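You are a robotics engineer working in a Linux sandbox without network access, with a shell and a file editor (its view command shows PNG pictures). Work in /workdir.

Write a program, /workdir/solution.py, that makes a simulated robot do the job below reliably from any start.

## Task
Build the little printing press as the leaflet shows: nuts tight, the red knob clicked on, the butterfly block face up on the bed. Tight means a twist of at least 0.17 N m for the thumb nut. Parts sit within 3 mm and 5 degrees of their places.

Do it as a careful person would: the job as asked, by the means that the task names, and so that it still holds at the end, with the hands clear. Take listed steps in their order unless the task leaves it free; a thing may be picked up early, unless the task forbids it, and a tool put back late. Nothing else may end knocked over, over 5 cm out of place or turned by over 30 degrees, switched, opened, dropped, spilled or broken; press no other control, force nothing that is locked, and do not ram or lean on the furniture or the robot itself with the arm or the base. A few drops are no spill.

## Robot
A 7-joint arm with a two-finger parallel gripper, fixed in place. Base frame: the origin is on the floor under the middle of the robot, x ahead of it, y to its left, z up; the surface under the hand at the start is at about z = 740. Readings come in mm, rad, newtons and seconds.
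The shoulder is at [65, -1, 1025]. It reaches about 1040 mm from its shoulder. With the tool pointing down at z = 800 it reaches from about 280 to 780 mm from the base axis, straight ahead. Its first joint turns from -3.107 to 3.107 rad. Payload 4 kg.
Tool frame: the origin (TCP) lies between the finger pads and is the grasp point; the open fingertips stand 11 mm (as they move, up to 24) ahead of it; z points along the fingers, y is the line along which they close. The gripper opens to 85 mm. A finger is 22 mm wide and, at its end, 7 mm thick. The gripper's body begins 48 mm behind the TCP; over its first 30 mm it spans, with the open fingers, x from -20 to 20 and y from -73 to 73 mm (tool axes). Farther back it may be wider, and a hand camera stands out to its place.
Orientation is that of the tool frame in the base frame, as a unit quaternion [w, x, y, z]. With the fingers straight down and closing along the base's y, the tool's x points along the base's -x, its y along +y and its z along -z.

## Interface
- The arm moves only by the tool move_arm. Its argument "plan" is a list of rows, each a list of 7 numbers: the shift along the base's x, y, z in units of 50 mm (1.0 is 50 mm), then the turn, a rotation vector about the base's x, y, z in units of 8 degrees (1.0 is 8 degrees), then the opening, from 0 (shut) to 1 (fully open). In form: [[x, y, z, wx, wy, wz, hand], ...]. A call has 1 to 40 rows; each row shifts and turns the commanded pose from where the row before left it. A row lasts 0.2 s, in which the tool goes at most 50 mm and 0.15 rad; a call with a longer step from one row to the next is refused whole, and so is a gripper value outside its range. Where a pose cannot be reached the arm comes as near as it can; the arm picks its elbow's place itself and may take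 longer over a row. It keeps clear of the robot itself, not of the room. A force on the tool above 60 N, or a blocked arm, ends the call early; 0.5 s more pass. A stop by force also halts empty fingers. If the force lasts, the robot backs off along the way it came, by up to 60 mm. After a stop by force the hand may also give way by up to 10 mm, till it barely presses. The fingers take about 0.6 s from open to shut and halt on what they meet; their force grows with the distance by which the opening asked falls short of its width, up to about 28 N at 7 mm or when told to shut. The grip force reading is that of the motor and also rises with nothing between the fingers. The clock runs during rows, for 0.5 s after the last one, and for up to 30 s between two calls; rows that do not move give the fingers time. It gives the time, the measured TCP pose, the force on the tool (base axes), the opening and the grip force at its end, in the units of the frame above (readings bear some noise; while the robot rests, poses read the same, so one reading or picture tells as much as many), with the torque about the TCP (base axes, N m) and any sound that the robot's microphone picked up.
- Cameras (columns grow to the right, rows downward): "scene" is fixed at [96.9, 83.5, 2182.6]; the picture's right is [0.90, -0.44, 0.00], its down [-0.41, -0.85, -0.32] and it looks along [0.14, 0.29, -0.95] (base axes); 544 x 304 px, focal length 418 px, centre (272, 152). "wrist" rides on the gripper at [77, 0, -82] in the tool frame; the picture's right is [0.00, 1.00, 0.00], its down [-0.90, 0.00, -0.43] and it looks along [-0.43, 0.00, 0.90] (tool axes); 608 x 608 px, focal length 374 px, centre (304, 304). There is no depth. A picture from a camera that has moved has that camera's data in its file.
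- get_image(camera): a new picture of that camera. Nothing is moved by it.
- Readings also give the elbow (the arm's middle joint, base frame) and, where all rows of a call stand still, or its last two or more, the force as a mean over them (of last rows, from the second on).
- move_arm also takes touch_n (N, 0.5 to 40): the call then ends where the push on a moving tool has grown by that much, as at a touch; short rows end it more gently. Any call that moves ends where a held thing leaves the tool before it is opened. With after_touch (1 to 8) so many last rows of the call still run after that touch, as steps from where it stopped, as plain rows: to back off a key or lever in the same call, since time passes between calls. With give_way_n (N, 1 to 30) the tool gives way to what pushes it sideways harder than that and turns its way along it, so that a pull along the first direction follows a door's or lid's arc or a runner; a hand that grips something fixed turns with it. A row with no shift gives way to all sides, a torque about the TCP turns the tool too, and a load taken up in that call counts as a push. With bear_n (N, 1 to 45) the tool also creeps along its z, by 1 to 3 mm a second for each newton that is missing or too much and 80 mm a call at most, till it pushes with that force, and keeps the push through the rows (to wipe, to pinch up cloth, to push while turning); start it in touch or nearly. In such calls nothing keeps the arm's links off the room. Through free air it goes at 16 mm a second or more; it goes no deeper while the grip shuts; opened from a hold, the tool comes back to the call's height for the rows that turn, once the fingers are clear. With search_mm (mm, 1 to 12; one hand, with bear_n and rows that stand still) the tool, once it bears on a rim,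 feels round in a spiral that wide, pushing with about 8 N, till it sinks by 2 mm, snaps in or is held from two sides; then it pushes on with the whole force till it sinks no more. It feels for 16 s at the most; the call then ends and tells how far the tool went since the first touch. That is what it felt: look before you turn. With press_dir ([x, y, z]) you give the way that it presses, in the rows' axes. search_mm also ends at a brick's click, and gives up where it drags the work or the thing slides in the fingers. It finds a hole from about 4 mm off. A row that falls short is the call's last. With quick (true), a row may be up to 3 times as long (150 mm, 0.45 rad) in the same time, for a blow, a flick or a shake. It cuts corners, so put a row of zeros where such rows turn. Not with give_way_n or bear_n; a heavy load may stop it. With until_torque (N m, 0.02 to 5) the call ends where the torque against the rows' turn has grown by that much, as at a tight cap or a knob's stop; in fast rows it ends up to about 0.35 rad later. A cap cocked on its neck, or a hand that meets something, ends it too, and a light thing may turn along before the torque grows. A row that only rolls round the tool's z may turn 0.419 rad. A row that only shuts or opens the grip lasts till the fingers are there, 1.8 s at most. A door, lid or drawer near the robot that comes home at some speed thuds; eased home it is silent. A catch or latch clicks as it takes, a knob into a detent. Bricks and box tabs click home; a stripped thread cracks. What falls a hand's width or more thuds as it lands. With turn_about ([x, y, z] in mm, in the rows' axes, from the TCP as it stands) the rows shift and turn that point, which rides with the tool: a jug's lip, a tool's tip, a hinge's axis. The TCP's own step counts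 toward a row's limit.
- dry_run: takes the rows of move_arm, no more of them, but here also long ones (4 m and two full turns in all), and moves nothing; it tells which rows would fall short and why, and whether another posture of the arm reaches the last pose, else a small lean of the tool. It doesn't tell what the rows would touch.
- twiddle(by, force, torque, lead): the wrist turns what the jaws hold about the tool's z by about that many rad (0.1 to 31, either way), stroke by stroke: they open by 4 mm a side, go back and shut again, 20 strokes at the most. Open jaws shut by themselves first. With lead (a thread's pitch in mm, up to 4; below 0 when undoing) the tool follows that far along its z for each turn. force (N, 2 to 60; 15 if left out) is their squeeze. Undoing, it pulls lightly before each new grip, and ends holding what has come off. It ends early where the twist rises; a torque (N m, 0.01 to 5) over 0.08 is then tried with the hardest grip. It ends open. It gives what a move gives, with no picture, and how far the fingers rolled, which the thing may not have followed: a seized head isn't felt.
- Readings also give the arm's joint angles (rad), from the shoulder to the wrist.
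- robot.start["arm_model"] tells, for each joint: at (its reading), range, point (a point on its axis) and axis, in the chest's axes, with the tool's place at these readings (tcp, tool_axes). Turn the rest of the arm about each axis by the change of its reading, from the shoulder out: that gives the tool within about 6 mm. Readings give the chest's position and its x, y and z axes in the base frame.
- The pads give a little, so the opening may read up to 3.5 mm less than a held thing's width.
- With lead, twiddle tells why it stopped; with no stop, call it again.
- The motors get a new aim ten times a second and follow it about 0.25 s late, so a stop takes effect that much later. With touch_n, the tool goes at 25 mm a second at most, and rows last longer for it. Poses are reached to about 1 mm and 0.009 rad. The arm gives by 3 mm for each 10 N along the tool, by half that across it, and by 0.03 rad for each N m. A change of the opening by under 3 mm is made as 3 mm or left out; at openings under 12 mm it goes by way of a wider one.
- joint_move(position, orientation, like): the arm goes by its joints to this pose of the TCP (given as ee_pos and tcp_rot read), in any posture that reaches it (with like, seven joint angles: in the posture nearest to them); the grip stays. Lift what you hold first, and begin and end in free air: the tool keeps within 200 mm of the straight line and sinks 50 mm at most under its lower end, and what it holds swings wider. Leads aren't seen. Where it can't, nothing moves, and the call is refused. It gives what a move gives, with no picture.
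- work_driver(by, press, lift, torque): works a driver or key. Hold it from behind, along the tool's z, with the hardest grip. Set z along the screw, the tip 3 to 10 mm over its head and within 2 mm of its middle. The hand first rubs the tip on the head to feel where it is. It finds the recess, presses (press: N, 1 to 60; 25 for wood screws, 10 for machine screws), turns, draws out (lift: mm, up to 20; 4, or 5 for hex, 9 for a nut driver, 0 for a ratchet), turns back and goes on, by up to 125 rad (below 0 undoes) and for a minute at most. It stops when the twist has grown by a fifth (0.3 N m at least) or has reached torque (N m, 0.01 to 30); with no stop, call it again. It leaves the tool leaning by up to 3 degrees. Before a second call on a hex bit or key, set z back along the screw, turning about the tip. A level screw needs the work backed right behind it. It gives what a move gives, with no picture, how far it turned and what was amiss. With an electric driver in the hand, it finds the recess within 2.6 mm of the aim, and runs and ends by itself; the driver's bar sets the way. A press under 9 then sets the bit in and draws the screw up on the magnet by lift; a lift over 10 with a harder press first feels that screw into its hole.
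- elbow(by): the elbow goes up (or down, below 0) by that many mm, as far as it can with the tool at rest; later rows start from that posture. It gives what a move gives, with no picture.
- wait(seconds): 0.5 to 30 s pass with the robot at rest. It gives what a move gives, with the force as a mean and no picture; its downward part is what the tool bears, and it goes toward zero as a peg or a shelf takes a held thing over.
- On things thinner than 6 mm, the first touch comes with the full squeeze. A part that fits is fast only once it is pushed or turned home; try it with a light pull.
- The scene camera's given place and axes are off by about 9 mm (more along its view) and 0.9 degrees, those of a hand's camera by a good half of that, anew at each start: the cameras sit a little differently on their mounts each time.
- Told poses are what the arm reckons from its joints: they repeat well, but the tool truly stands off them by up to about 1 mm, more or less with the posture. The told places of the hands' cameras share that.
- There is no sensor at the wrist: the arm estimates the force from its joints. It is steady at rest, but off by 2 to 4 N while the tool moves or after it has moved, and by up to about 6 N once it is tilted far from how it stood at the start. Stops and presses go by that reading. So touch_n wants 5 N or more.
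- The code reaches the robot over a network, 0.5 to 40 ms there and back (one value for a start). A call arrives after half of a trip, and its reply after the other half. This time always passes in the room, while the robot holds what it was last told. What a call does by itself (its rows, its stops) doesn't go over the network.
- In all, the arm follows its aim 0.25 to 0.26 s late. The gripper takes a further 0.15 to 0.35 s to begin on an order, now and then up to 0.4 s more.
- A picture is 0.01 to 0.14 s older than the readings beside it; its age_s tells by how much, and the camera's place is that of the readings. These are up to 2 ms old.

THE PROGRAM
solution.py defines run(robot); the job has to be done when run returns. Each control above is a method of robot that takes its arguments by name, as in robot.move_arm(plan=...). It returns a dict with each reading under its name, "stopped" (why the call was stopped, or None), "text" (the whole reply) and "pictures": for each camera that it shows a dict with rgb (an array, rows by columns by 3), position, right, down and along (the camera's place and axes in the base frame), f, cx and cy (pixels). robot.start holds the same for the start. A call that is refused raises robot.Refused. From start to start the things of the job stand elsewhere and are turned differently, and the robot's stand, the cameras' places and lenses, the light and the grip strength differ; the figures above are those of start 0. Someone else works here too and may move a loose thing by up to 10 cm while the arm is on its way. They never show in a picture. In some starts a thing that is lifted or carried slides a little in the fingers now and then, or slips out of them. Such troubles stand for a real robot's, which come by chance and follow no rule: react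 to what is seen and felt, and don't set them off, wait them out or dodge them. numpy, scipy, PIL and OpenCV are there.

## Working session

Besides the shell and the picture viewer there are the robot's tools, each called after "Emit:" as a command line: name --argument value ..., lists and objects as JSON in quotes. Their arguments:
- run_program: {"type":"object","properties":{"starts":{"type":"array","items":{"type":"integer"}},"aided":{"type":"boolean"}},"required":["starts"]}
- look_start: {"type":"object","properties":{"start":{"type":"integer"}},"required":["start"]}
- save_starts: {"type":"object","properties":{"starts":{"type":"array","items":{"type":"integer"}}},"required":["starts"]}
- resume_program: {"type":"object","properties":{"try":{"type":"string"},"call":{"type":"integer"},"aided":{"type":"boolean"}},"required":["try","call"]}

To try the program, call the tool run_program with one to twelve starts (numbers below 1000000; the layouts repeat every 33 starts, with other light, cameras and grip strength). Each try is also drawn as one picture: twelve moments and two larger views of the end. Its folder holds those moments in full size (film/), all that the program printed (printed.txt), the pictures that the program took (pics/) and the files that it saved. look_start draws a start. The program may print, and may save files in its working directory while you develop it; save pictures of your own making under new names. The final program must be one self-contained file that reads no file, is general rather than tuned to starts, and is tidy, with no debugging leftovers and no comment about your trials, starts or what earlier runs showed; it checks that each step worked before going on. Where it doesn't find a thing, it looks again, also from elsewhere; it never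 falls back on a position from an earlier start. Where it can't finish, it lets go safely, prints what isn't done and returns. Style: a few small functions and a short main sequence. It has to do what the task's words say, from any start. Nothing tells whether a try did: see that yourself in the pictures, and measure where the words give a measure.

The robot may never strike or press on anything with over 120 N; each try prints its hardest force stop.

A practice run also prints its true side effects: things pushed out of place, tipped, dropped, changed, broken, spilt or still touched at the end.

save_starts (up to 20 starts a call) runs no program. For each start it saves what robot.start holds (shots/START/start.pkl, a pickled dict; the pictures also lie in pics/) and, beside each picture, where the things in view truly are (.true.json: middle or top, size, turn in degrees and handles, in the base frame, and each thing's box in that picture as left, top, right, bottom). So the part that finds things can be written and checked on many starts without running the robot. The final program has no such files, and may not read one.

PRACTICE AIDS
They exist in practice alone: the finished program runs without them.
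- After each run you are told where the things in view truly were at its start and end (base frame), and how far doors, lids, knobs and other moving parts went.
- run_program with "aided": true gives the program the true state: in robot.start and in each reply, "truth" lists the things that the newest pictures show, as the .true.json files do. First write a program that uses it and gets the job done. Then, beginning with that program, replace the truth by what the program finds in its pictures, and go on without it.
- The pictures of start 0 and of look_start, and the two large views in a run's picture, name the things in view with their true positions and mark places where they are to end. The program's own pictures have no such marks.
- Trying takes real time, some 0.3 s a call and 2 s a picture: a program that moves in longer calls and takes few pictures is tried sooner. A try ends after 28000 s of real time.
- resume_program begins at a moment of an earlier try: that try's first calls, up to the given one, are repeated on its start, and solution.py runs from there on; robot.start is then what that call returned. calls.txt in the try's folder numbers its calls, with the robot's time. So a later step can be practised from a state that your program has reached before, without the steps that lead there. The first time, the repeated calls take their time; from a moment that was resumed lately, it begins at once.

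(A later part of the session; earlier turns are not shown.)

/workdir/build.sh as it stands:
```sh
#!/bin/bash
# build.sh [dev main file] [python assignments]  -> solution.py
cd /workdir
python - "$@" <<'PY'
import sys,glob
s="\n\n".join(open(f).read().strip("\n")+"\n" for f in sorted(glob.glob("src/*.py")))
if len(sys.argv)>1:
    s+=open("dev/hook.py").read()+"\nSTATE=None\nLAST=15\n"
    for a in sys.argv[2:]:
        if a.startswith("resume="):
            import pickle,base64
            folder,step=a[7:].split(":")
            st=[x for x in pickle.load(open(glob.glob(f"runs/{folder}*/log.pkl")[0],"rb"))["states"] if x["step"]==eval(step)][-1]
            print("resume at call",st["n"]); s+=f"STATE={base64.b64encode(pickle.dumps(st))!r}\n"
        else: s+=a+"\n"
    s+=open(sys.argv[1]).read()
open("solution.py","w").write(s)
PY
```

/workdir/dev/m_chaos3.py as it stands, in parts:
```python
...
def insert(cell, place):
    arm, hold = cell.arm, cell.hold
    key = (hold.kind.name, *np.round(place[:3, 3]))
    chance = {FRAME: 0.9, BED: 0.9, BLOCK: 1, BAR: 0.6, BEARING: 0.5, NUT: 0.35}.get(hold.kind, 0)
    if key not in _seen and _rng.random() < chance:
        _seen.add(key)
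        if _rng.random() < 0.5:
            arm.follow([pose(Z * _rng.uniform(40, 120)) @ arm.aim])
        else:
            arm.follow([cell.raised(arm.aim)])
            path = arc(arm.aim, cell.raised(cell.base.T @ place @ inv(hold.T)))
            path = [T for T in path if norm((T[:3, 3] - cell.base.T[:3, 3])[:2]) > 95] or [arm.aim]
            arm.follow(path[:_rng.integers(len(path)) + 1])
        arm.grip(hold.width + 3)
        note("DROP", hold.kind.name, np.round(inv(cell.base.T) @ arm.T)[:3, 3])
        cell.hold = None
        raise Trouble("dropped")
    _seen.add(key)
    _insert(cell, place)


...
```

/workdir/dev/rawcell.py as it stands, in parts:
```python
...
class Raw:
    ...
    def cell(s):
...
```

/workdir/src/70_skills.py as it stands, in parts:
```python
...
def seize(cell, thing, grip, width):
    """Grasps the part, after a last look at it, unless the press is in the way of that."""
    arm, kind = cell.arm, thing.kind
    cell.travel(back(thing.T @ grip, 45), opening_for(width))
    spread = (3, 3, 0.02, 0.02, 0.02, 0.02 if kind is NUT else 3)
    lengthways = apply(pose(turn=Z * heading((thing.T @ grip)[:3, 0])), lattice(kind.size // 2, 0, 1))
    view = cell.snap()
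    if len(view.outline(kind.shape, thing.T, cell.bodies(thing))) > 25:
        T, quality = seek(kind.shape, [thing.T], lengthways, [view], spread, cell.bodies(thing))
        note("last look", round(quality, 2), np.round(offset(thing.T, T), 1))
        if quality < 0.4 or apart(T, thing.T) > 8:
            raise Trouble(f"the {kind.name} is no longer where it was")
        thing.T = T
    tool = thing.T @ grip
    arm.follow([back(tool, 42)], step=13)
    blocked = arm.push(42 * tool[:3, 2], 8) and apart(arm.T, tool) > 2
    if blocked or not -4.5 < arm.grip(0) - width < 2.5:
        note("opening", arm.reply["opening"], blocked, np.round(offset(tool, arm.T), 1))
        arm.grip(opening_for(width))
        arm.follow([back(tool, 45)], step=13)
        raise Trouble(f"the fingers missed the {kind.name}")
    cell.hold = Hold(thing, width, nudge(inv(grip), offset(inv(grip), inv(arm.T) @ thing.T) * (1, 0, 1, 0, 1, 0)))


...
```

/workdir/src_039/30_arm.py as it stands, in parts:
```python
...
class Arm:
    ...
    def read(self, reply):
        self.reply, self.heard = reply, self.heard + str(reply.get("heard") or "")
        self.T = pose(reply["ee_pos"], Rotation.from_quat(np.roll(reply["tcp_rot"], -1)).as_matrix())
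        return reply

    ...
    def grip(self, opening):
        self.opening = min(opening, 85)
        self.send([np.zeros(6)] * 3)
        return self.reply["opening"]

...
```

Emit:
run_program --starts '[347,348,349,350,351,352,353,354,355,356]' --aided true

```text
start 347: the program ran to its end; ended at 183 s after 74 calls; force stops 0; side effects: none; picture: runs/041_start347/film.png
truly, at the start (base frame, mm): press base middle [361.0, 473.0, 813.0], turned -46.0 degrees; side frame middle [275.0, 706.0, 795.0], turned 167.0 degrees; bearing block middle [36.0, 580.0, 760.0], turned 148.0 degrees; bridge bar middle [132.0, 650.0, 754.0], turned 56.0 degrees; side frame middle [514.0, 401.0, 795.0], turned 18.0 degrees; bearing block middle [618.0, 342.0, 760.0], turned -33.0 degrees; bridge bar middle [570.0, 359.0, 754.0], turned 138.0 degrees; drive roller middle [422.0, 245.0, 774.0], turned -136.0 degrees; top roller middle [98.0, 580.0, 774.0], turned -137.0 degrees; press bed middle [202.0, 507.0, 753.0], turned -44.0 degrees; butterfly printing block middle [377.0, 187.0, 754.0], turned -145.0 degrees; thumb nut middle [46.0, 684.0, 755.0], turned 174.0 degrees; thumb nut middle [40.0, 510.0, 751.0], turned 103.0 degrees; thumb nut middle [567.0, 280.0, 755.0], turned 22.0 degrees; thumb nut middle [689.0, 287.0, 755.0], turned 53.0 degrees; drive knob middle [518.0, 148.0, 781.0], turned -136.0 degrees
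truly, at the end (base frame, mm): press base middle [361.0, 473.0, 813.0], turned -46.0 degrees; side frame middle [429.0, 343.0, 795.0], turned 131.0 degrees; bearing block middle [36.0, 580.0, 760.0], turned 148.0 degrees; bridge bar middle [132.0, 650.0, 754.0], turned 56.0 degrees; side frame middle [514.0, 401.0, 795.0], turned 18.0 degrees; bearing block middle [618.0, 342.0, 760.0], turned -33.0 degrees; bridge bar middle [570.0, 359.0, 754.0], turned 138.0 degrees; drive roller middle [422.0, 245.0, 774.0], turned -136.0 degrees; top roller middle [98.0, 580.0, 774.0], turned -136.0 degrees; press bed middle [202.0, 507.0, 753.0], turned -44.0 degrees; butterfly printing block middle [377.0, 187.0, 754.0], turned -145.0 degrees; thumb nut middle [46.0, 684.0, 755.0], turned 174.0 degrees; thumb nut middle [40.0, 510.0, 751.0], turned 103.0 degrees; thumb nut middle [567.0, 280.0, 755.0], turned 22.0 degrees; thumb nut middle [689.0, 287.0, 755.0], turned 53.0 degrees; drive knob middle [518.0, 148.0, 781.0], turned -136.0 degrees
File "solution.py", line 1520, in run
    persist(cell, *steps[0])
    ~~~~~~~^^^^^^^^^^^^^^^^^
  File "solution.py", line 1499, in persist
    return build(cell, kind, at)
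  File "solution.py", line 1452, in build
    if not dropped_in(cell, place):
           ~~~~~~~~~~^^^^^^^^^^^^^
  File "solution.py", line 1439, in dropped_in
    miss = offset(cell.arm.T @ cell.hold.T, cell.base.T @ place)[:2]
                               ^^^^^^^^^^^
AttributeError: 'NoneType' object has no attribute 'T'

0 troubles

start 348: the program ran to its end; ended at 139 s after 51 calls; force stops 0; side effects: none; picture: runs/041_start348/film.png
truly, at the start (base frame, mm): press base middle [390.0, 446.0, 813.0], turned -45.0 degrees; side frame middle [536.0, 557.0, 760.0], turned 57.0 degrees; bearing block middle [226.0, 638.0, 760.0], turned 94.0 degrees; bridge bar middle [135.0, 764.0, 751.0], turned -175.0 degrees; side frame middle [517.0, 373.0, 795.0], turned -156.0 degrees; bearing block middle [579.0, 258.0, 760.0], turned -84.0 degrees; bridge bar middle [648.0, 256.0, 754.0], turned -20.0 degrees; drive roller middle [454.0, 220.0, 774.0], turned -135.0 degrees; top roller middle [125.0, 549.0, 774.0], turned -135.0 degrees; press bed middle [231.0, 478.0, 753.0], turned -43.0 degrees; butterfly printing block middle [443.0, 304.0, 754.0], turned 133.0 degrees; thumb nut middle [42.0, 564.0, 755.0], turned -82.0 degrees; thumb nut middle [209.0, 780.0, 755.0], turned 106.0 degrees; thumb nut middle [334.0, 203.0, 751.0], turned -40.0 degrees; thumb nut middle [424.0, 138.0, 755.0], turned 165.0 degrees; drive knob middle [552.0, 123.0, 781.0], turned -135.0 degrees
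truly, at the end (base frame, mm): press base middle [390.0, 446.0, 813.0], turned -45.0 degrees; side frame middle [536.0, 557.0, 760.0], turned 57.0 degrees; bearing block middle [226.0, 638.0, 760.0], turned 94.0 degrees; bridge bar middle [135.0, 764.0, 751.0], turned -175.0 degrees; side frame middle [546.0, 335.0, 785.0], turned -138.0 degrees; bearing block middle [579.0, 258.0, 760.0], turned -84.0 degrees; bridge bar middle [648.0, 256.0, 754.0], turned -20.0 degrees; drive roller middle [454.0, 219.0, 774.0], turned -136.0 degrees; top roller middle [125.0, 549.0, 774.0], turned -136.0 degrees; press bed middle [231.0, 478.0, 753.0], turned -43.0 degrees; butterfly printing block middle [443.0, 304.0, 754.0], turned 133.0 degrees; thumb nut middle [42.0, 564.0, 755.0], turned -82.0 degrees; thumb nut middle [209.0, 780.0, 755.0], turned 106.0 degrees; thumb nut middle [334.0, 203.0, 751.0], turned -40.0 degrees; drive knob middle [552.0, 123.0, 781.0], turned -135.0 degrees; press board middle [368.0, 425.0, 753.0], turned -45.0 degrees
File "solution.py", line 1520, in run
    persist(cell, *steps[0])
    ~~~~~~~^^^^^^^^^^^^^^^^^
  File "solution.py", line 1499, in persist
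    return build(cell, kind, at)
  File "solution.py", line 1452, in build
    if not dropped_in(cell, place):
           ~~~~~~~~~~^^^^^^^^^^^^^
  File "solution.py", line 1439, in dropped_in
    miss = offset(cell.arm.T @ cell.hold.T, cell.base.T @ place)[:2]
                               ^^^^^^^^^^^
AttributeError: 'NoneType' object has no attribute 'T'

0 troubles

start 349: the program ran to its end; ended at 305 s after 134 calls; force stops 0; side effects: none; picture: runs/041_start349/film.png
truly, at the start (base frame, mm): press base middle [496.0, 411.0, 813.0], turned -45.0 degrees; side frame middle [477.0, 560.0, 795.0], turned -28.0 degrees; bearing block middle [272.0, 758.0, 751.0], turned 18.0 degrees; bridge bar middle [165.0, 471.0, 754.0], turned 42.0 degrees; side frame middle [655.0, 383.0, 795.0], turned -70.0 degrees; bearing block middle [677.0, 321.0, 760.0], turned -85.0 degrees; bridge bar middle [785.0, 259.0, 754.0], turned 131.0 degrees; drive roller middle [561.0, 184.0, 774.0], turned -135.0 degrees; top roller middle [231.0, 514.0, 774.0], turned -136.0 degrees; press bed middle [337.0, 443.0, 753.0], turned -43.0 degrees; butterfly printing block middle [731.0, 274.0, 754.0], turned -41.0 degrees; thumb nut middle [160.0, 585.0, 755.0], turned 41.0 degrees; thumb nut middle [361.0, 310.0, 755.0], turned 98.0 degrees; thumb nut middle [635.0, 281.0, 755.0], turned -66.0 degrees; thumb nut middle [692.0, 63.0, 755.0], turned 157.0 degrees; drive knob middle [658.0, 88.0, 781.0], turned -135.0 degrees
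truly, at the end (base frame, mm): press base middle [496.0, 411.0, 813.0], turned -45.0 degrees; side frame middle [464.0, 443.0, 811.0], turned 135.0 degrees; bearing block middle [272.0, 758.0, 751.0], turned 18.0 degrees; bridge bar middle [165.0, 471.0, 754.0], turned 42.0 degrees; side frame middle [435.0, 532.0, 786.0], turned 34.0 degrees; bearing block middle [677.0, 321.0, 760.0], turned -85.0 degrees; bridge bar middle [785.0, 259.0, 754.0], turned 131.0 degrees; drive roller middle [560.0, 184.0, 774.0], turned -135.0 degrees; top roller middle [231.0, 514.0, 774.0], turned -135.0 degrees; press bed middle [337.0, 443.0, 753.0], turned -43.0 degrees; butterfly printing block middle [731.0, 274.0, 754.0], turned -41.0 degrees; thumb nut middle [160.0, 585.0, 755.0], turned 41.0 degrees; thumb nut middle [361.0, 310.0, 755.0], turned 98.0 degrees; thumb nut middle [635.0, 281.0, 755.0], turned -66.0 degrees; thumb nut middle [692.0, 63.0, 755.0], turned 157.0 degrees; drive knob middle [658.0, 88.0, 781.0], turned -135.0 degrees
File "solution.py", line 1520, in run
    persist(cell, *steps[0])
    ~~~~~~~^^^^^^^^^^^^^^^^^
  File "solution.py", line 1499, in persist
    return build(cell, kind, at)
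  File "solution.py", line 1452, in build
    if not dropped_in(cell, place):
           ~~~~~~~~~~^^^^^^^^^^^^^
  File "solution.py", line 1439, in dropped_in
    miss = offset(cell.arm.T @ cell.hold.T, cell.base.T @ place)[:2]
                               ^^^^^^^^^^^
AttributeError: 'NoneType' object has no attribute 'T'

1 troubles

start 350: the program ran to its end; ended at 136 s after 50 calls; force stops 0; side effects: none; picture: runs/041_start350/film.png
truly, at the start (base frame, mm): press base middle [314.0, 461.0, 813.0], turned -44.0 degrees; side frame middle [245.0, 598.0, 795.0], turned -13.0 degrees; bearing block middle [0.0, 533.0, 760.0], turned 139.0 degrees; bridge bar middle [224.0, 715.0, 754.0], turned -154.0 degrees; side frame middle [468.0, 410.0, 795.0], turned -16.0 degrees; bearing block middle [276.0, 187.0, 750.0], turned -122.0 degrees; bridge bar middle [360.0, 169.0, 754.0], turned 0.0 degrees; drive roller middle [381.0, 235.0, 774.0], turned -135.0 degrees; top roller middle [48.0, 561.0, 774.0], turned -135.0 degrees; press bed middle [154.0, 491.0, 753.0], turned -42.0 degrees; butterfly printing block middle [446.0, 280.0, 754.0], turned 18.0 degrees; thumb nut middle [-16.0, 617.0, 755.0], turned -17.0 degrees; thumb nut middle [80.0, 738.0, 755.0], turned 5.0 degrees; thumb nut middle [506.0, 330.0, 755.0], turned 110.0 degrees; thumb nut middle [501.0, 244.0, 755.0], turned 70.0 degrees; drive knob middle [479.0, 140.0, 781.0], turned -135.0 degrees
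truly, at the end (base frame, mm): press base middle [314.0, 461.0, 813.0], turned -44.0 degrees; side frame middle [245.0, 598.0, 795.0], turned -12.0 degrees; bearing block middle [0.0, 533.0, 760.0], turned 139.0 degrees; bridge bar middle [224.0, 715.0, 754.0], turned -154.0 degrees; side frame middle [468.0, 410.0, 795.0], turned -16.0 degrees; top roller middle [48.0, 561.0, 774.0], turned -135.0 degrees; press bed middle [154.0, 491.0, 753.0], turned -42.0 degrees; butterfly printing block middle [446.0, 281.0, 754.0], turned 18.0 degrees; thumb nut middle [-16.0, 617.0, 755.0], turned -17.0 degrees; thumb nut middle [80.0, 738.0, 755.0], turned 5.0 degrees; thumb nut middle [506.0, 330.0, 755.0], turned 110.0 degrees; thumb nut middle [501.0, 244.0, 755.0], turned 70.0 degrees; drive knob middle [479.0, 140.0, 781.0], turned -135.0 degrees; press board middle [293.0, 439.0, 753.0], turned -44.0 degrees; press leaflet middle [498.0, 706.0, 873.0], turned -59.0 degrees; yellow brush cloth middle [60.0, 946.0, 761.0], its own corners [[63.0, 831.0, 744.0], [76.0, 936.0, 741.0], [32.0, 1041.0, 741.0], [-10.0, 860.0, 741.0]], 23% lying open
File "solution.py", line 1520, in run
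    persist(cell, *steps[0])
    ~~~~~~~^^^^^^^^^^^^^^^^^
  File "solution.py", line 1499, in persist
    return build(cell, kind, at)
  File "solution.py", line 1452, in build
    if not dropped_in(cell, place):
           ~~~~~~~~~~^^^^^^^^^^^^^
  File "solution.py", line 1439, in dropped_in
    miss = offset(cell.arm.T @ cell.hold.T, cell.base.T @ place)[:2]
                               ^^^^^^^^^^^
AttributeError: 'NoneType' object has no attribute 'T'

0 troubles

start 351: the program ran to its end; ended at 141 s after 55 calls; force stops 0; side effects: none; picture: runs/041_start351/film.png
truly, at the start (base frame, mm): press base middle [483.0, 363.0, 813.0], turned -131.0 degrees; side frame middle [518.0, 494.0, 795.0], turned 41.0 degrees; bearing block middle [175.0, 364.0, 751.0], turned -135.0 degrees; bridge bar middle [260.0, 623.0, 754.0], turned -160.0 degrees; side frame middle [618.0, 163.0, 795.0], turned -66.0 degrees; bearing block middle [433.0, 147.0, 760.0], turned 157.0 degrees; bridge bar middle [740.0, 209.0, 754.0], turned -42.0 degrees; drive roller middle [525.0, 149.0, 774.0], turned -136.0 degrees; top roller middle [196.0, 478.0, 774.0], turned -136.0 degrees; press bed middle [309.0, 441.0, 753.0], turned -48.0 degrees; butterfly printing block middle [581.0, 253.0, 754.0], turned -59.0 degrees; thumb nut middle [194.0, 607.0, 755.0], turned 57.0 degrees; thumb nut middle [205.0, 691.0, 746.0], turned 15.0 degrees; thumb nut middle [771.0, 166.0, 755.0], turned 98.0 degrees; thumb nut middle [524.0, 231.0, 755.0], turned 46.0 degrees; drive knob middle [622.0, 53.0, 781.0], turned -135.0 degrees
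truly, at the end (base frame, mm): press base middle [483.0, 363.0, 813.0], turned -131.0 degrees; side frame middle [533.0, 532.0, 755.0], turned -108.0 degrees; bearing block middle [175.0, 364.0, 751.0], turned -135.0 degrees; bridge bar middle [260.0, 623.0, 754.0], turned -160.0 degrees; side frame middle [618.0, 163.0, 795.0], turned -66.0 degrees; bearing block middle [433.0, 147.0, 760.0], turned 157.0 degrees; bridge bar middle [740.0, 209.0, 754.0], turned -42.0 degrees; drive roller middle [525.0, 149.0, 774.0], turned -134.0 degrees; top roller middle [196.0, 478.0, 774.0], turned -134.0 degrees; press bed middle [309.0, 441.0, 753.0], turned -48.0 degrees; butterfly printing block middle [581.0, 253.0, 754.0], turned -59.0 degrees; thumb nut middle [194.0, 607.0, 755.0], turned 57.0 degrees; thumb nut middle [205.0, 691.0, 746.0], turned 15.0 degrees; thumb nut middle [771.0, 166.0, 755.0], turned 98.0 degrees; thumb nut middle [524.0, 231.0, 755.0], turned 46.0 degrees; drive knob middle [622.0, 53.0, 781.0], turned -135.0 degrees
File "solution.py", line 1520, in run
    persist(cell, *steps[0])
    ~~~~~~~^^^^^^^^^^^^^^^^^
  File "solution.py", line 1499, in persist
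    return build(cell, kind, at)
  File "solution.py", line 1452, in build
    if not dropped_in(cell, place):
           ~~~~~~~~~~^^^^^^^^^^^^^
  File "solution.py", line 1439, in dropped_in
    miss = offset(cell.arm.T @ cell.hold.T, cell.base.T @ place)[:2]
                               ^^^^^^^^^^^
AttributeError: 'NoneType' object has no attribute 'T'

0 troubles

start 352: the program ran to its end; ended at 189 s after 75 calls; force stops 0; side effects: none; picture: runs/041_start352/film.png
truly, at the start (base frame, mm): press base middle [496.0, 411.0, 813.0], turned -45.0 degrees; side frame middle [399.0, 624.0, 795.0], turned -162.0 degrees; bearing block middle [169.0, 467.0, 760.0], turned -100.0 degrees; bridge bar middle [280.0, 563.0, 754.0], turned -164.0 degrees; side frame middle [627.0, 334.0, 795.0], turned -157.0 degrees; bearing block middle [795.0, 180.0, 760.0], turned 119.0 degrees; bridge bar middle [567.0, 35.0, 747.0], turned -140.0 degrees; drive roller middle [561.0, 184.0, 774.0], turned -135.0 degrees; top roller middle [231.0, 514.0, 774.0], turned -135.0 degrees; press bed middle [301.0, 426.0, 753.0], turned 133.0 degrees; butterfly printing block middle [732.0, 204.0, 754.0], turned 136.0 degrees; thumb nut middle [206.0, 608.0, 755.0], turned -162.0 degrees; thumb nut middle [305.0, 752.0, 755.0], turned -36.0 degrees; thumb nut middle [615.0, 195.0, 755.0], turned 34.0 degrees; thumb nut middle [684.0, 148.0, 755.0], turned 75.0 degrees; drive knob middle [658.0, 88.0, 781.0], turned -135.0 degrees
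truly, at the end (base frame, mm): press base middle [496.0, 411.0, 813.0], turned -45.0 degrees; side frame middle [390.0, 569.0, 759.0], turned 133.0 degrees; bearing block middle [169.0, 467.0, 760.0], turned -100.0 degrees; bridge bar middle [280.0, 563.0, 754.0], turned -164.0 degrees; side frame middle [627.0, 334.0, 795.0], turned -157.0 degrees; bearing block middle [795.0, 180.0, 760.0], turned 119.0 degrees; bridge bar middle [567.0, 35.0, 747.0], turned -140.0 degrees; drive roller middle [560.0, 184.0, 774.0], turned -134.0 degrees; top roller middle [231.0, 514.0, 774.0], turned -134.0 degrees; press bed middle [301.0, 426.0, 753.0], turned 133.0 degrees; butterfly printing block middle [732.0, 204.0, 754.0], turned 136.0 degrees; thumb nut middle [206.0, 608.0, 755.0], turned -162.0 degrees; thumb nut middle [305.0, 752.0, 755.0], turned -36.0 degrees; thumb nut middle [615.0, 195.0, 755.0], turned 34.0 degrees; thumb nut middle [684.0, 148.0, 755.0], turned 75.0 degrees; drive knob middle [658.0, 88.0, 781.0], turned -135.0 degrees
File "solution.py", line 1520, in run
    persist(cell, *steps[0])
    ~~~~~~~^^^^^^^^^^^^^^^^^
  File "solution.py", line 1499, in persist
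    return build(cell, kind, at)
  File "solution.py", line 1452, in build
    if not dropped_in(cell, place):
           ~~~~~~~~~~^^^^^^^^^^^^^
  File "solution.py", line 1439, in dropped_in
    miss = offset(cell.arm.T @ cell.hold.T, cell.base.T @ place)[:2]
                               ^^^^^^^^^^^
AttributeError: 'NoneType' object has no attribute 'T'

0 troubles

start 353: the program ran to its end; ended at 224 s after 92 calls; force stops 0; side effects: none; picture: runs/041_start353/film.png
truly, at the start (base frame, mm): press base middle [300.0, 476.0, 813.0], turned -46.0 degrees; side frame middle [260.0, 666.0, 795.0], turned 68.0 degrees; bearing block middle [59.0, 827.0, 751.0], turned 109.0 degrees; bridge bar middle [180.0, 767.0, 754.0], turned -32.0 degrees; side frame middle [617.0, 309.0, 795.0], turned 43.0 degrees; bearing block middle [557.0, 258.0, 760.0], turned -68.0 degrees; bridge bar middle [398.0, 98.0, 754.0], turned 7.0 degrees; drive roller middle [362.0, 248.0, 774.0], turned -135.0 degrees; top roller middle [36.0, 582.0, 774.0], turned -136.0 degrees; press bed middle [141.0, 509.0, 753.0], turned -44.0 degrees; butterfly printing block middle [544.0, 355.0, 754.0], turned 165.0 degrees; thumb nut middle [8.0, 773.0, 746.0], turned 147.0 degrees; thumb nut middle [121.0, 668.0, 755.0], turned -139.0 degrees; thumb nut middle [504.0, 405.0, 755.0], turned -83.0 degrees; thumb nut middle [441.0, 421.0, 755.0], turned 0.0 degrees; drive knob middle [458.0, 151.0, 781.0], turned -136.0 degrees
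truly, at the end (base frame, mm): press base middle [300.0, 476.0, 813.0], turned -46.0 degrees; side frame middle [242.0, 553.0, 770.0], turned 134.0 degrees; bearing block middle [59.0, 827.0, 751.0], turned 109.0 degrees; bridge bar middle [180.0, 767.0, 754.0], turned -32.0 degrees; side frame middle [617.0, 309.0, 795.0], turned 43.0 degrees; bearing block middle [557.0, 258.0, 760.0], turned -68.0 degrees; bridge bar middle [398.0, 98.0, 754.0], turned 7.0 degrees; drive roller middle [362.0, 248.0, 774.0], turned -135.0 degrees; top roller middle [36.0, 582.0, 774.0], turned -137.0 degrees; press bed middle [141.0, 509.0, 753.0], turned -44.0 degrees; butterfly printing block middle [544.0, 355.0, 754.0], turned 165.0 degrees; thumb nut middle [8.0, 773.0, 746.0], turned 147.0 degrees; thumb nut middle [121.0, 668.0, 755.0], turned -139.0 degrees; thumb nut middle [504.0, 405.0, 755.0], turned -83.0 degrees; thumb nut middle [441.0, 421.0, 755.0], turned 0.0 degrees; drive knob middle [458.0, 151.0, 781.0], turned -136.0 degrees
File "solution.py", line 1520, in run
    persist(cell, *steps[0])
    ~~~~~~~^^^^^^^^^^^^^^^^^
  File "solution.py", line 1499, in persist
    return build(cell, kind, at)
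  File "solution.py", line 1452, in build
    if not dropped_in(cell, place):
           ~~~~~~~~~~^^^^^^^^^^^^^
  File "solution.py", line 1439, in dropped_in
    miss = offset(cell.arm.T @ cell.hold.T, cell.base.T @ place)[:2]
                               ^^^^^^^^^^^
AttributeError: 'NoneType' object has no attribute 'T'

1 troubles

start 354: the program ran to its end; ended at 179 s after 73 calls; force stops 0; side effects: none; picture: runs/041_start354/film.png
truly, at the start (base frame, mm): press base middle [480.0, 459.0, 813.0], turned -41.0 degrees; side frame middle [437.0, 624.0, 795.0], turned 119.0 degrees; bearing block middle [86.0, 531.0, 751.0], turned -151.0 degrees; bridge bar middle [242.0, 735.0, 754.0], turned 86.0 degrees; side frame middle [651.0, 418.0, 795.0], turned -91.0 degrees; bearing block middle [735.0, 177.0, 760.0], turned -65.0 degrees; bridge bar middle [573.0, 303.0, 754.0], turned 90.0 degrees; drive roller middle [525.0, 220.0, 774.0], turned -136.0 degrees; top roller middle [196.0, 549.0, 774.0], turned -136.0 degrees; press bed middle [349.0, 363.0, 753.0], turned 56.0 degrees; butterfly printing block middle [519.0, 117.0, 754.0], turned 123.0 degrees; thumb nut middle [170.0, 675.0, 755.0], turned 68.0 degrees; thumb nut middle [186.0, 477.0, 755.0], turned 104.0 degrees; thumb nut middle [653.0, 273.0, 755.0], turned 66.0 degrees; thumb nut middle [608.0, 199.0, 755.0], turned 78.0 degrees; drive knob middle [622.0, 123.0, 781.0], turned -135.0 degrees
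truly, at the end (base frame, mm): press base middle [480.0, 459.0, 813.0], turned -41.0 degrees; side frame middle [281.0, 548.0, 759.0], turned 167.0 degrees; bearing block middle [86.0, 531.0, 751.0], turned -151.0 degrees; bridge bar middle [242.0, 735.0, 754.0], turned 86.0 degrees; side frame middle [651.0, 418.0, 795.0], turned -91.0 degrees; bearing block middle [735.0, 177.0, 760.0], turned -65.0 degrees; bridge bar middle [573.0, 303.0, 754.0], turned 90.0 degrees; drive roller middle [525.0, 219.0, 774.0], turned -135.0 degrees; top roller middle [196.0, 549.0, 774.0], turned -135.0 degrees; press bed middle [349.0, 363.0, 753.0], turned 56.0 degrees; butterfly printing block middle [519.0, 117.0, 754.0], turned 123.0 degrees; thumb nut middle [170.0, 675.0, 755.0], turned 68.0 degrees; thumb nut middle [186.0, 477.0, 755.0], turned 104.0 degrees; thumb nut middle [653.0, 273.0, 755.0], turned 66.0 degrees; thumb nut middle [608.0, 199.0, 755.0], turned 78.0 degrees; drive knob middle [622.0, 123.0, 781.0], turned -135.0 degrees
File "solution.py", line 1520, in run
    persist(cell, *steps[0])
    ~~~~~~~^^^^^^^^^^^^^^^^^
  File "solution.py", line 1499, in persist
    return build(cell, kind, at)
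  File "solution.py", line 1452, in build
    if not dropped_in(cell, place):
           ~~~~~~~~~~^^^^^^^^^^^^^
  File "solution.py", line 1439, in dropped_in
    miss = offset(cell.arm.T @ cell.hold.T, cell.base.T @ place)[:2]
                               ^^^^^^^^^^^
AttributeError: 'NoneType' object has no attribute 'T'

0 troubles

start 355: the program ran to its end; ended at 123 s after 50 calls; force stops 0; side effects: none; picture: runs/041_start355/film.png
truly, at the start (base frame, mm): press base middle [417.0, 57.0, 813.0], turned -177.0 degrees; side frame middle [511.0, 323.0, 795.0], turned -87.0 degrees; bearing block middle [302.0, 177.0, 760.0], turned 167.0 degrees; bridge bar middle [302.0, 387.0, 754.0], turned 147.0 degrees; side frame middle [583.0, -279.0, 795.0], turned 93.0 degrees; bearing block middle [575.0, -38.0, 760.0], turned 55.0 degrees; bridge bar middle [540.0, -236.0, 754.0], turned 76.0 degrees; drive roller middle [377.0, -116.0, 774.0], turned 179.0 degrees; top roller middle [376.0, 350.0, 774.0], turned 179.0 degrees; press bed middle [431.0, 230.0, 753.0], turned 93.0 degrees; butterfly printing block middle [587.0, -109.0, 754.0], turned -42.0 degrees; thumb nut middle [386.0, 467.0, 755.0], turned 144.0 degrees; thumb nut middle [570.0, 459.0, 755.0], turned 67.0 degrees; thumb nut middle [328.0, -204.0, 755.0], turned -79.0 degrees; thumb nut middle [438.0, -245.0, 755.0], turned 173.0 degrees; drive knob middle [377.0, -253.0, 781.0], turned 180.0 degrees
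truly, at the end (base frame, mm): press base middle [417.0, 57.0, 813.0], turned -177.0 degrees; side frame middle [511.0, 323.0, 795.0], turned -89.0 degrees; bearing block middle [302.0, 177.0, 760.0], turned 167.0 degrees; bridge bar middle [302.0, 387.0, 754.0], turned 147.0 degrees; side frame middle [583.0, -279.0, 795.0], turned 93.0 degrees; bearing block middle [575.0, -38.0, 760.0], turned 55.0 degrees; bridge bar middle [540.0, -236.0, 754.0], turned 76.0 degrees; drive roller middle [377.0, -116.0, 774.0], turned -179.0 degrees; top roller middle [376.0, 350.0, 774.0], turned -179.0 degrees; press bed middle [431.0, 230.0, 753.0], turned 93.0 degrees; butterfly printing block middle [587.0, -109.0, 754.0], turned -42.0 degrees; thumb nut middle [386.0, 467.0, 755.0], turned 144.0 degrees; thumb nut middle [570.0, 459.0, 755.0], turned 67.0 degrees; thumb nut middle [328.0, -204.0, 755.0], turned -79.0 degrees; thumb nut middle [438.0, -245.0, 755.0], turned 173.0 degrees; drive knob middle [377.0, -253.0, 781.0], turned 180.0 degrees
File "solution.py", line 1520, in run
    persist(cell, *steps[0])
    ~~~~~~~^^^^^^^^^^^^^^^^^
  File "solution.py", line 1499, in persist
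    return build(cell, kind, at)
  File "solution.py", line 1452, in build
    if not dropped_in(cell, place):
           ~~~~~~~~~~^^^^^^^^^^^^^
  File "solution.py", line 1439, in dropped_in
    miss = offset(cell.arm.T @ cell.hold.T, cell.base.T @ place)[:2]
                               ^^^^^^^^^^^
AttributeError: 'NoneType' object has no attribute 'T'

0 troubles

start 356: the program ran to its end; ended at 175 s after 74 calls; force stops 0; side effects: none; picture: runs/041_start356/film.png
truly, at the start (base frame, mm): press base middle [339.0, 410.0, 813.0], turned -44.0 degrees; side frame middle [290.0, 601.0, 795.0], turned -79.0 degrees; bearing block middle [427.0, 539.0, 751.0], turned 137.0 degrees; bridge bar middle [215.0, 643.0, 754.0], turned -56.0 degrees; side frame middle [539.0, 305.0, 795.0], turned -36.0 degrees; bearing block middle [340.0, 144.0, 760.0], turned 58.0 degrees; bridge bar middle [542.0, 162.0, 754.0], turned 132.0 degrees; drive roller middle [409.0, 185.0, 774.0], turned -134.0 degrees; top roller middle [72.0, 506.0, 774.0], turned -134.0 degrees; press bed middle [179.0, 438.0, 753.0], turned -42.0 degrees; butterfly printing block middle [421.0, 279.0, 754.0], turned -32.0 degrees; thumb nut middle [84.0, 634.0, 755.0], turned -143.0 degrees; thumb nut middle [159.0, 766.0, 755.0], turned -84.0 degrees; thumb nut middle [399.0, 108.0, 755.0], turned -36.0 degrees; thumb nut middle [641.0, 207.0, 755.0], turned -146.0 degrees; drive knob middle [509.0, 91.0, 781.0], turned -134.0 degrees
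truly, at the end (base frame, mm): press base middle [339.0, 410.0, 813.0], turned -44.0 degrees; side frame middle [307.0, 441.0, 811.0], turned -44.0 degrees; bearing block middle [427.0, 539.0, 751.0], turned 137.0 degrees; bridge bar middle [215.0, 643.0, 754.0], turned -56.0 degrees; side frame middle [472.0, 265.0, 764.0], turned -54.0 degrees; bearing block middle [340.0, 144.0, 760.0], turned 58.0 degrees; bridge bar middle [542.0, 162.0, 754.0], turned 132.0 degrees; drive roller middle [409.0, 185.0, 774.0], turned -135.0 degrees; top roller middle [72.0, 507.0, 774.0], turned -133.0 degrees; press bed middle [179.0, 438.0, 753.0], turned -42.0 degrees; butterfly printing block middle [421.0, 279.0, 754.0], turned -32.0 degrees; thumb nut middle [84.0, 634.0, 755.0], turned -143.0 degrees; thumb nut middle [159.0, 766.0, 755.0], turned -84.0 degrees; thumb nut middle [399.0, 108.0, 755.0], turned -36.0 degrees; thumb nut middle [641.0, 207.0, 755.0], turned -146.0 degrees; drive knob middle [509.0, 91.0, 781.0], turned -134.0 degrees
File "solution.py", line 1520, in run
    persist(cell, *steps[0])
    ~~~~~~~^^^^^^^^^^^^^^^^^
  File "solution.py", line 1499, in persist
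    return build(cell, kind, at)
  File "solution.py", line 1452, in build
    if not dropped_in(cell, place):
           ~~~~~~~~~~^^^^^^^^^^^^^
  File "solution.py", line 1439, in dropped_in
    miss = offset(cell.arm.T @ cell.hold.T, cell.base.T @ place)[:2]
                               ^^^^^^^^^^^
AttributeError: 'NoneType' object has no attribute 'T'

0 troubles
```

```bash
cd /workdir && python - <<'E'
f='dev/m_chaos3.py'; s=open(f).read()
s=s.replace("        cell.hold = None\n","        arm.grip(0)\n"); open(f,'w').write(s)
E
rm -rf runs/041_start*/pics; ./build.sh dev/m_chaos3.py; df -h /workdir | tail -1
```

```text
/dev/vda        252G   11G   71G  14% /
```

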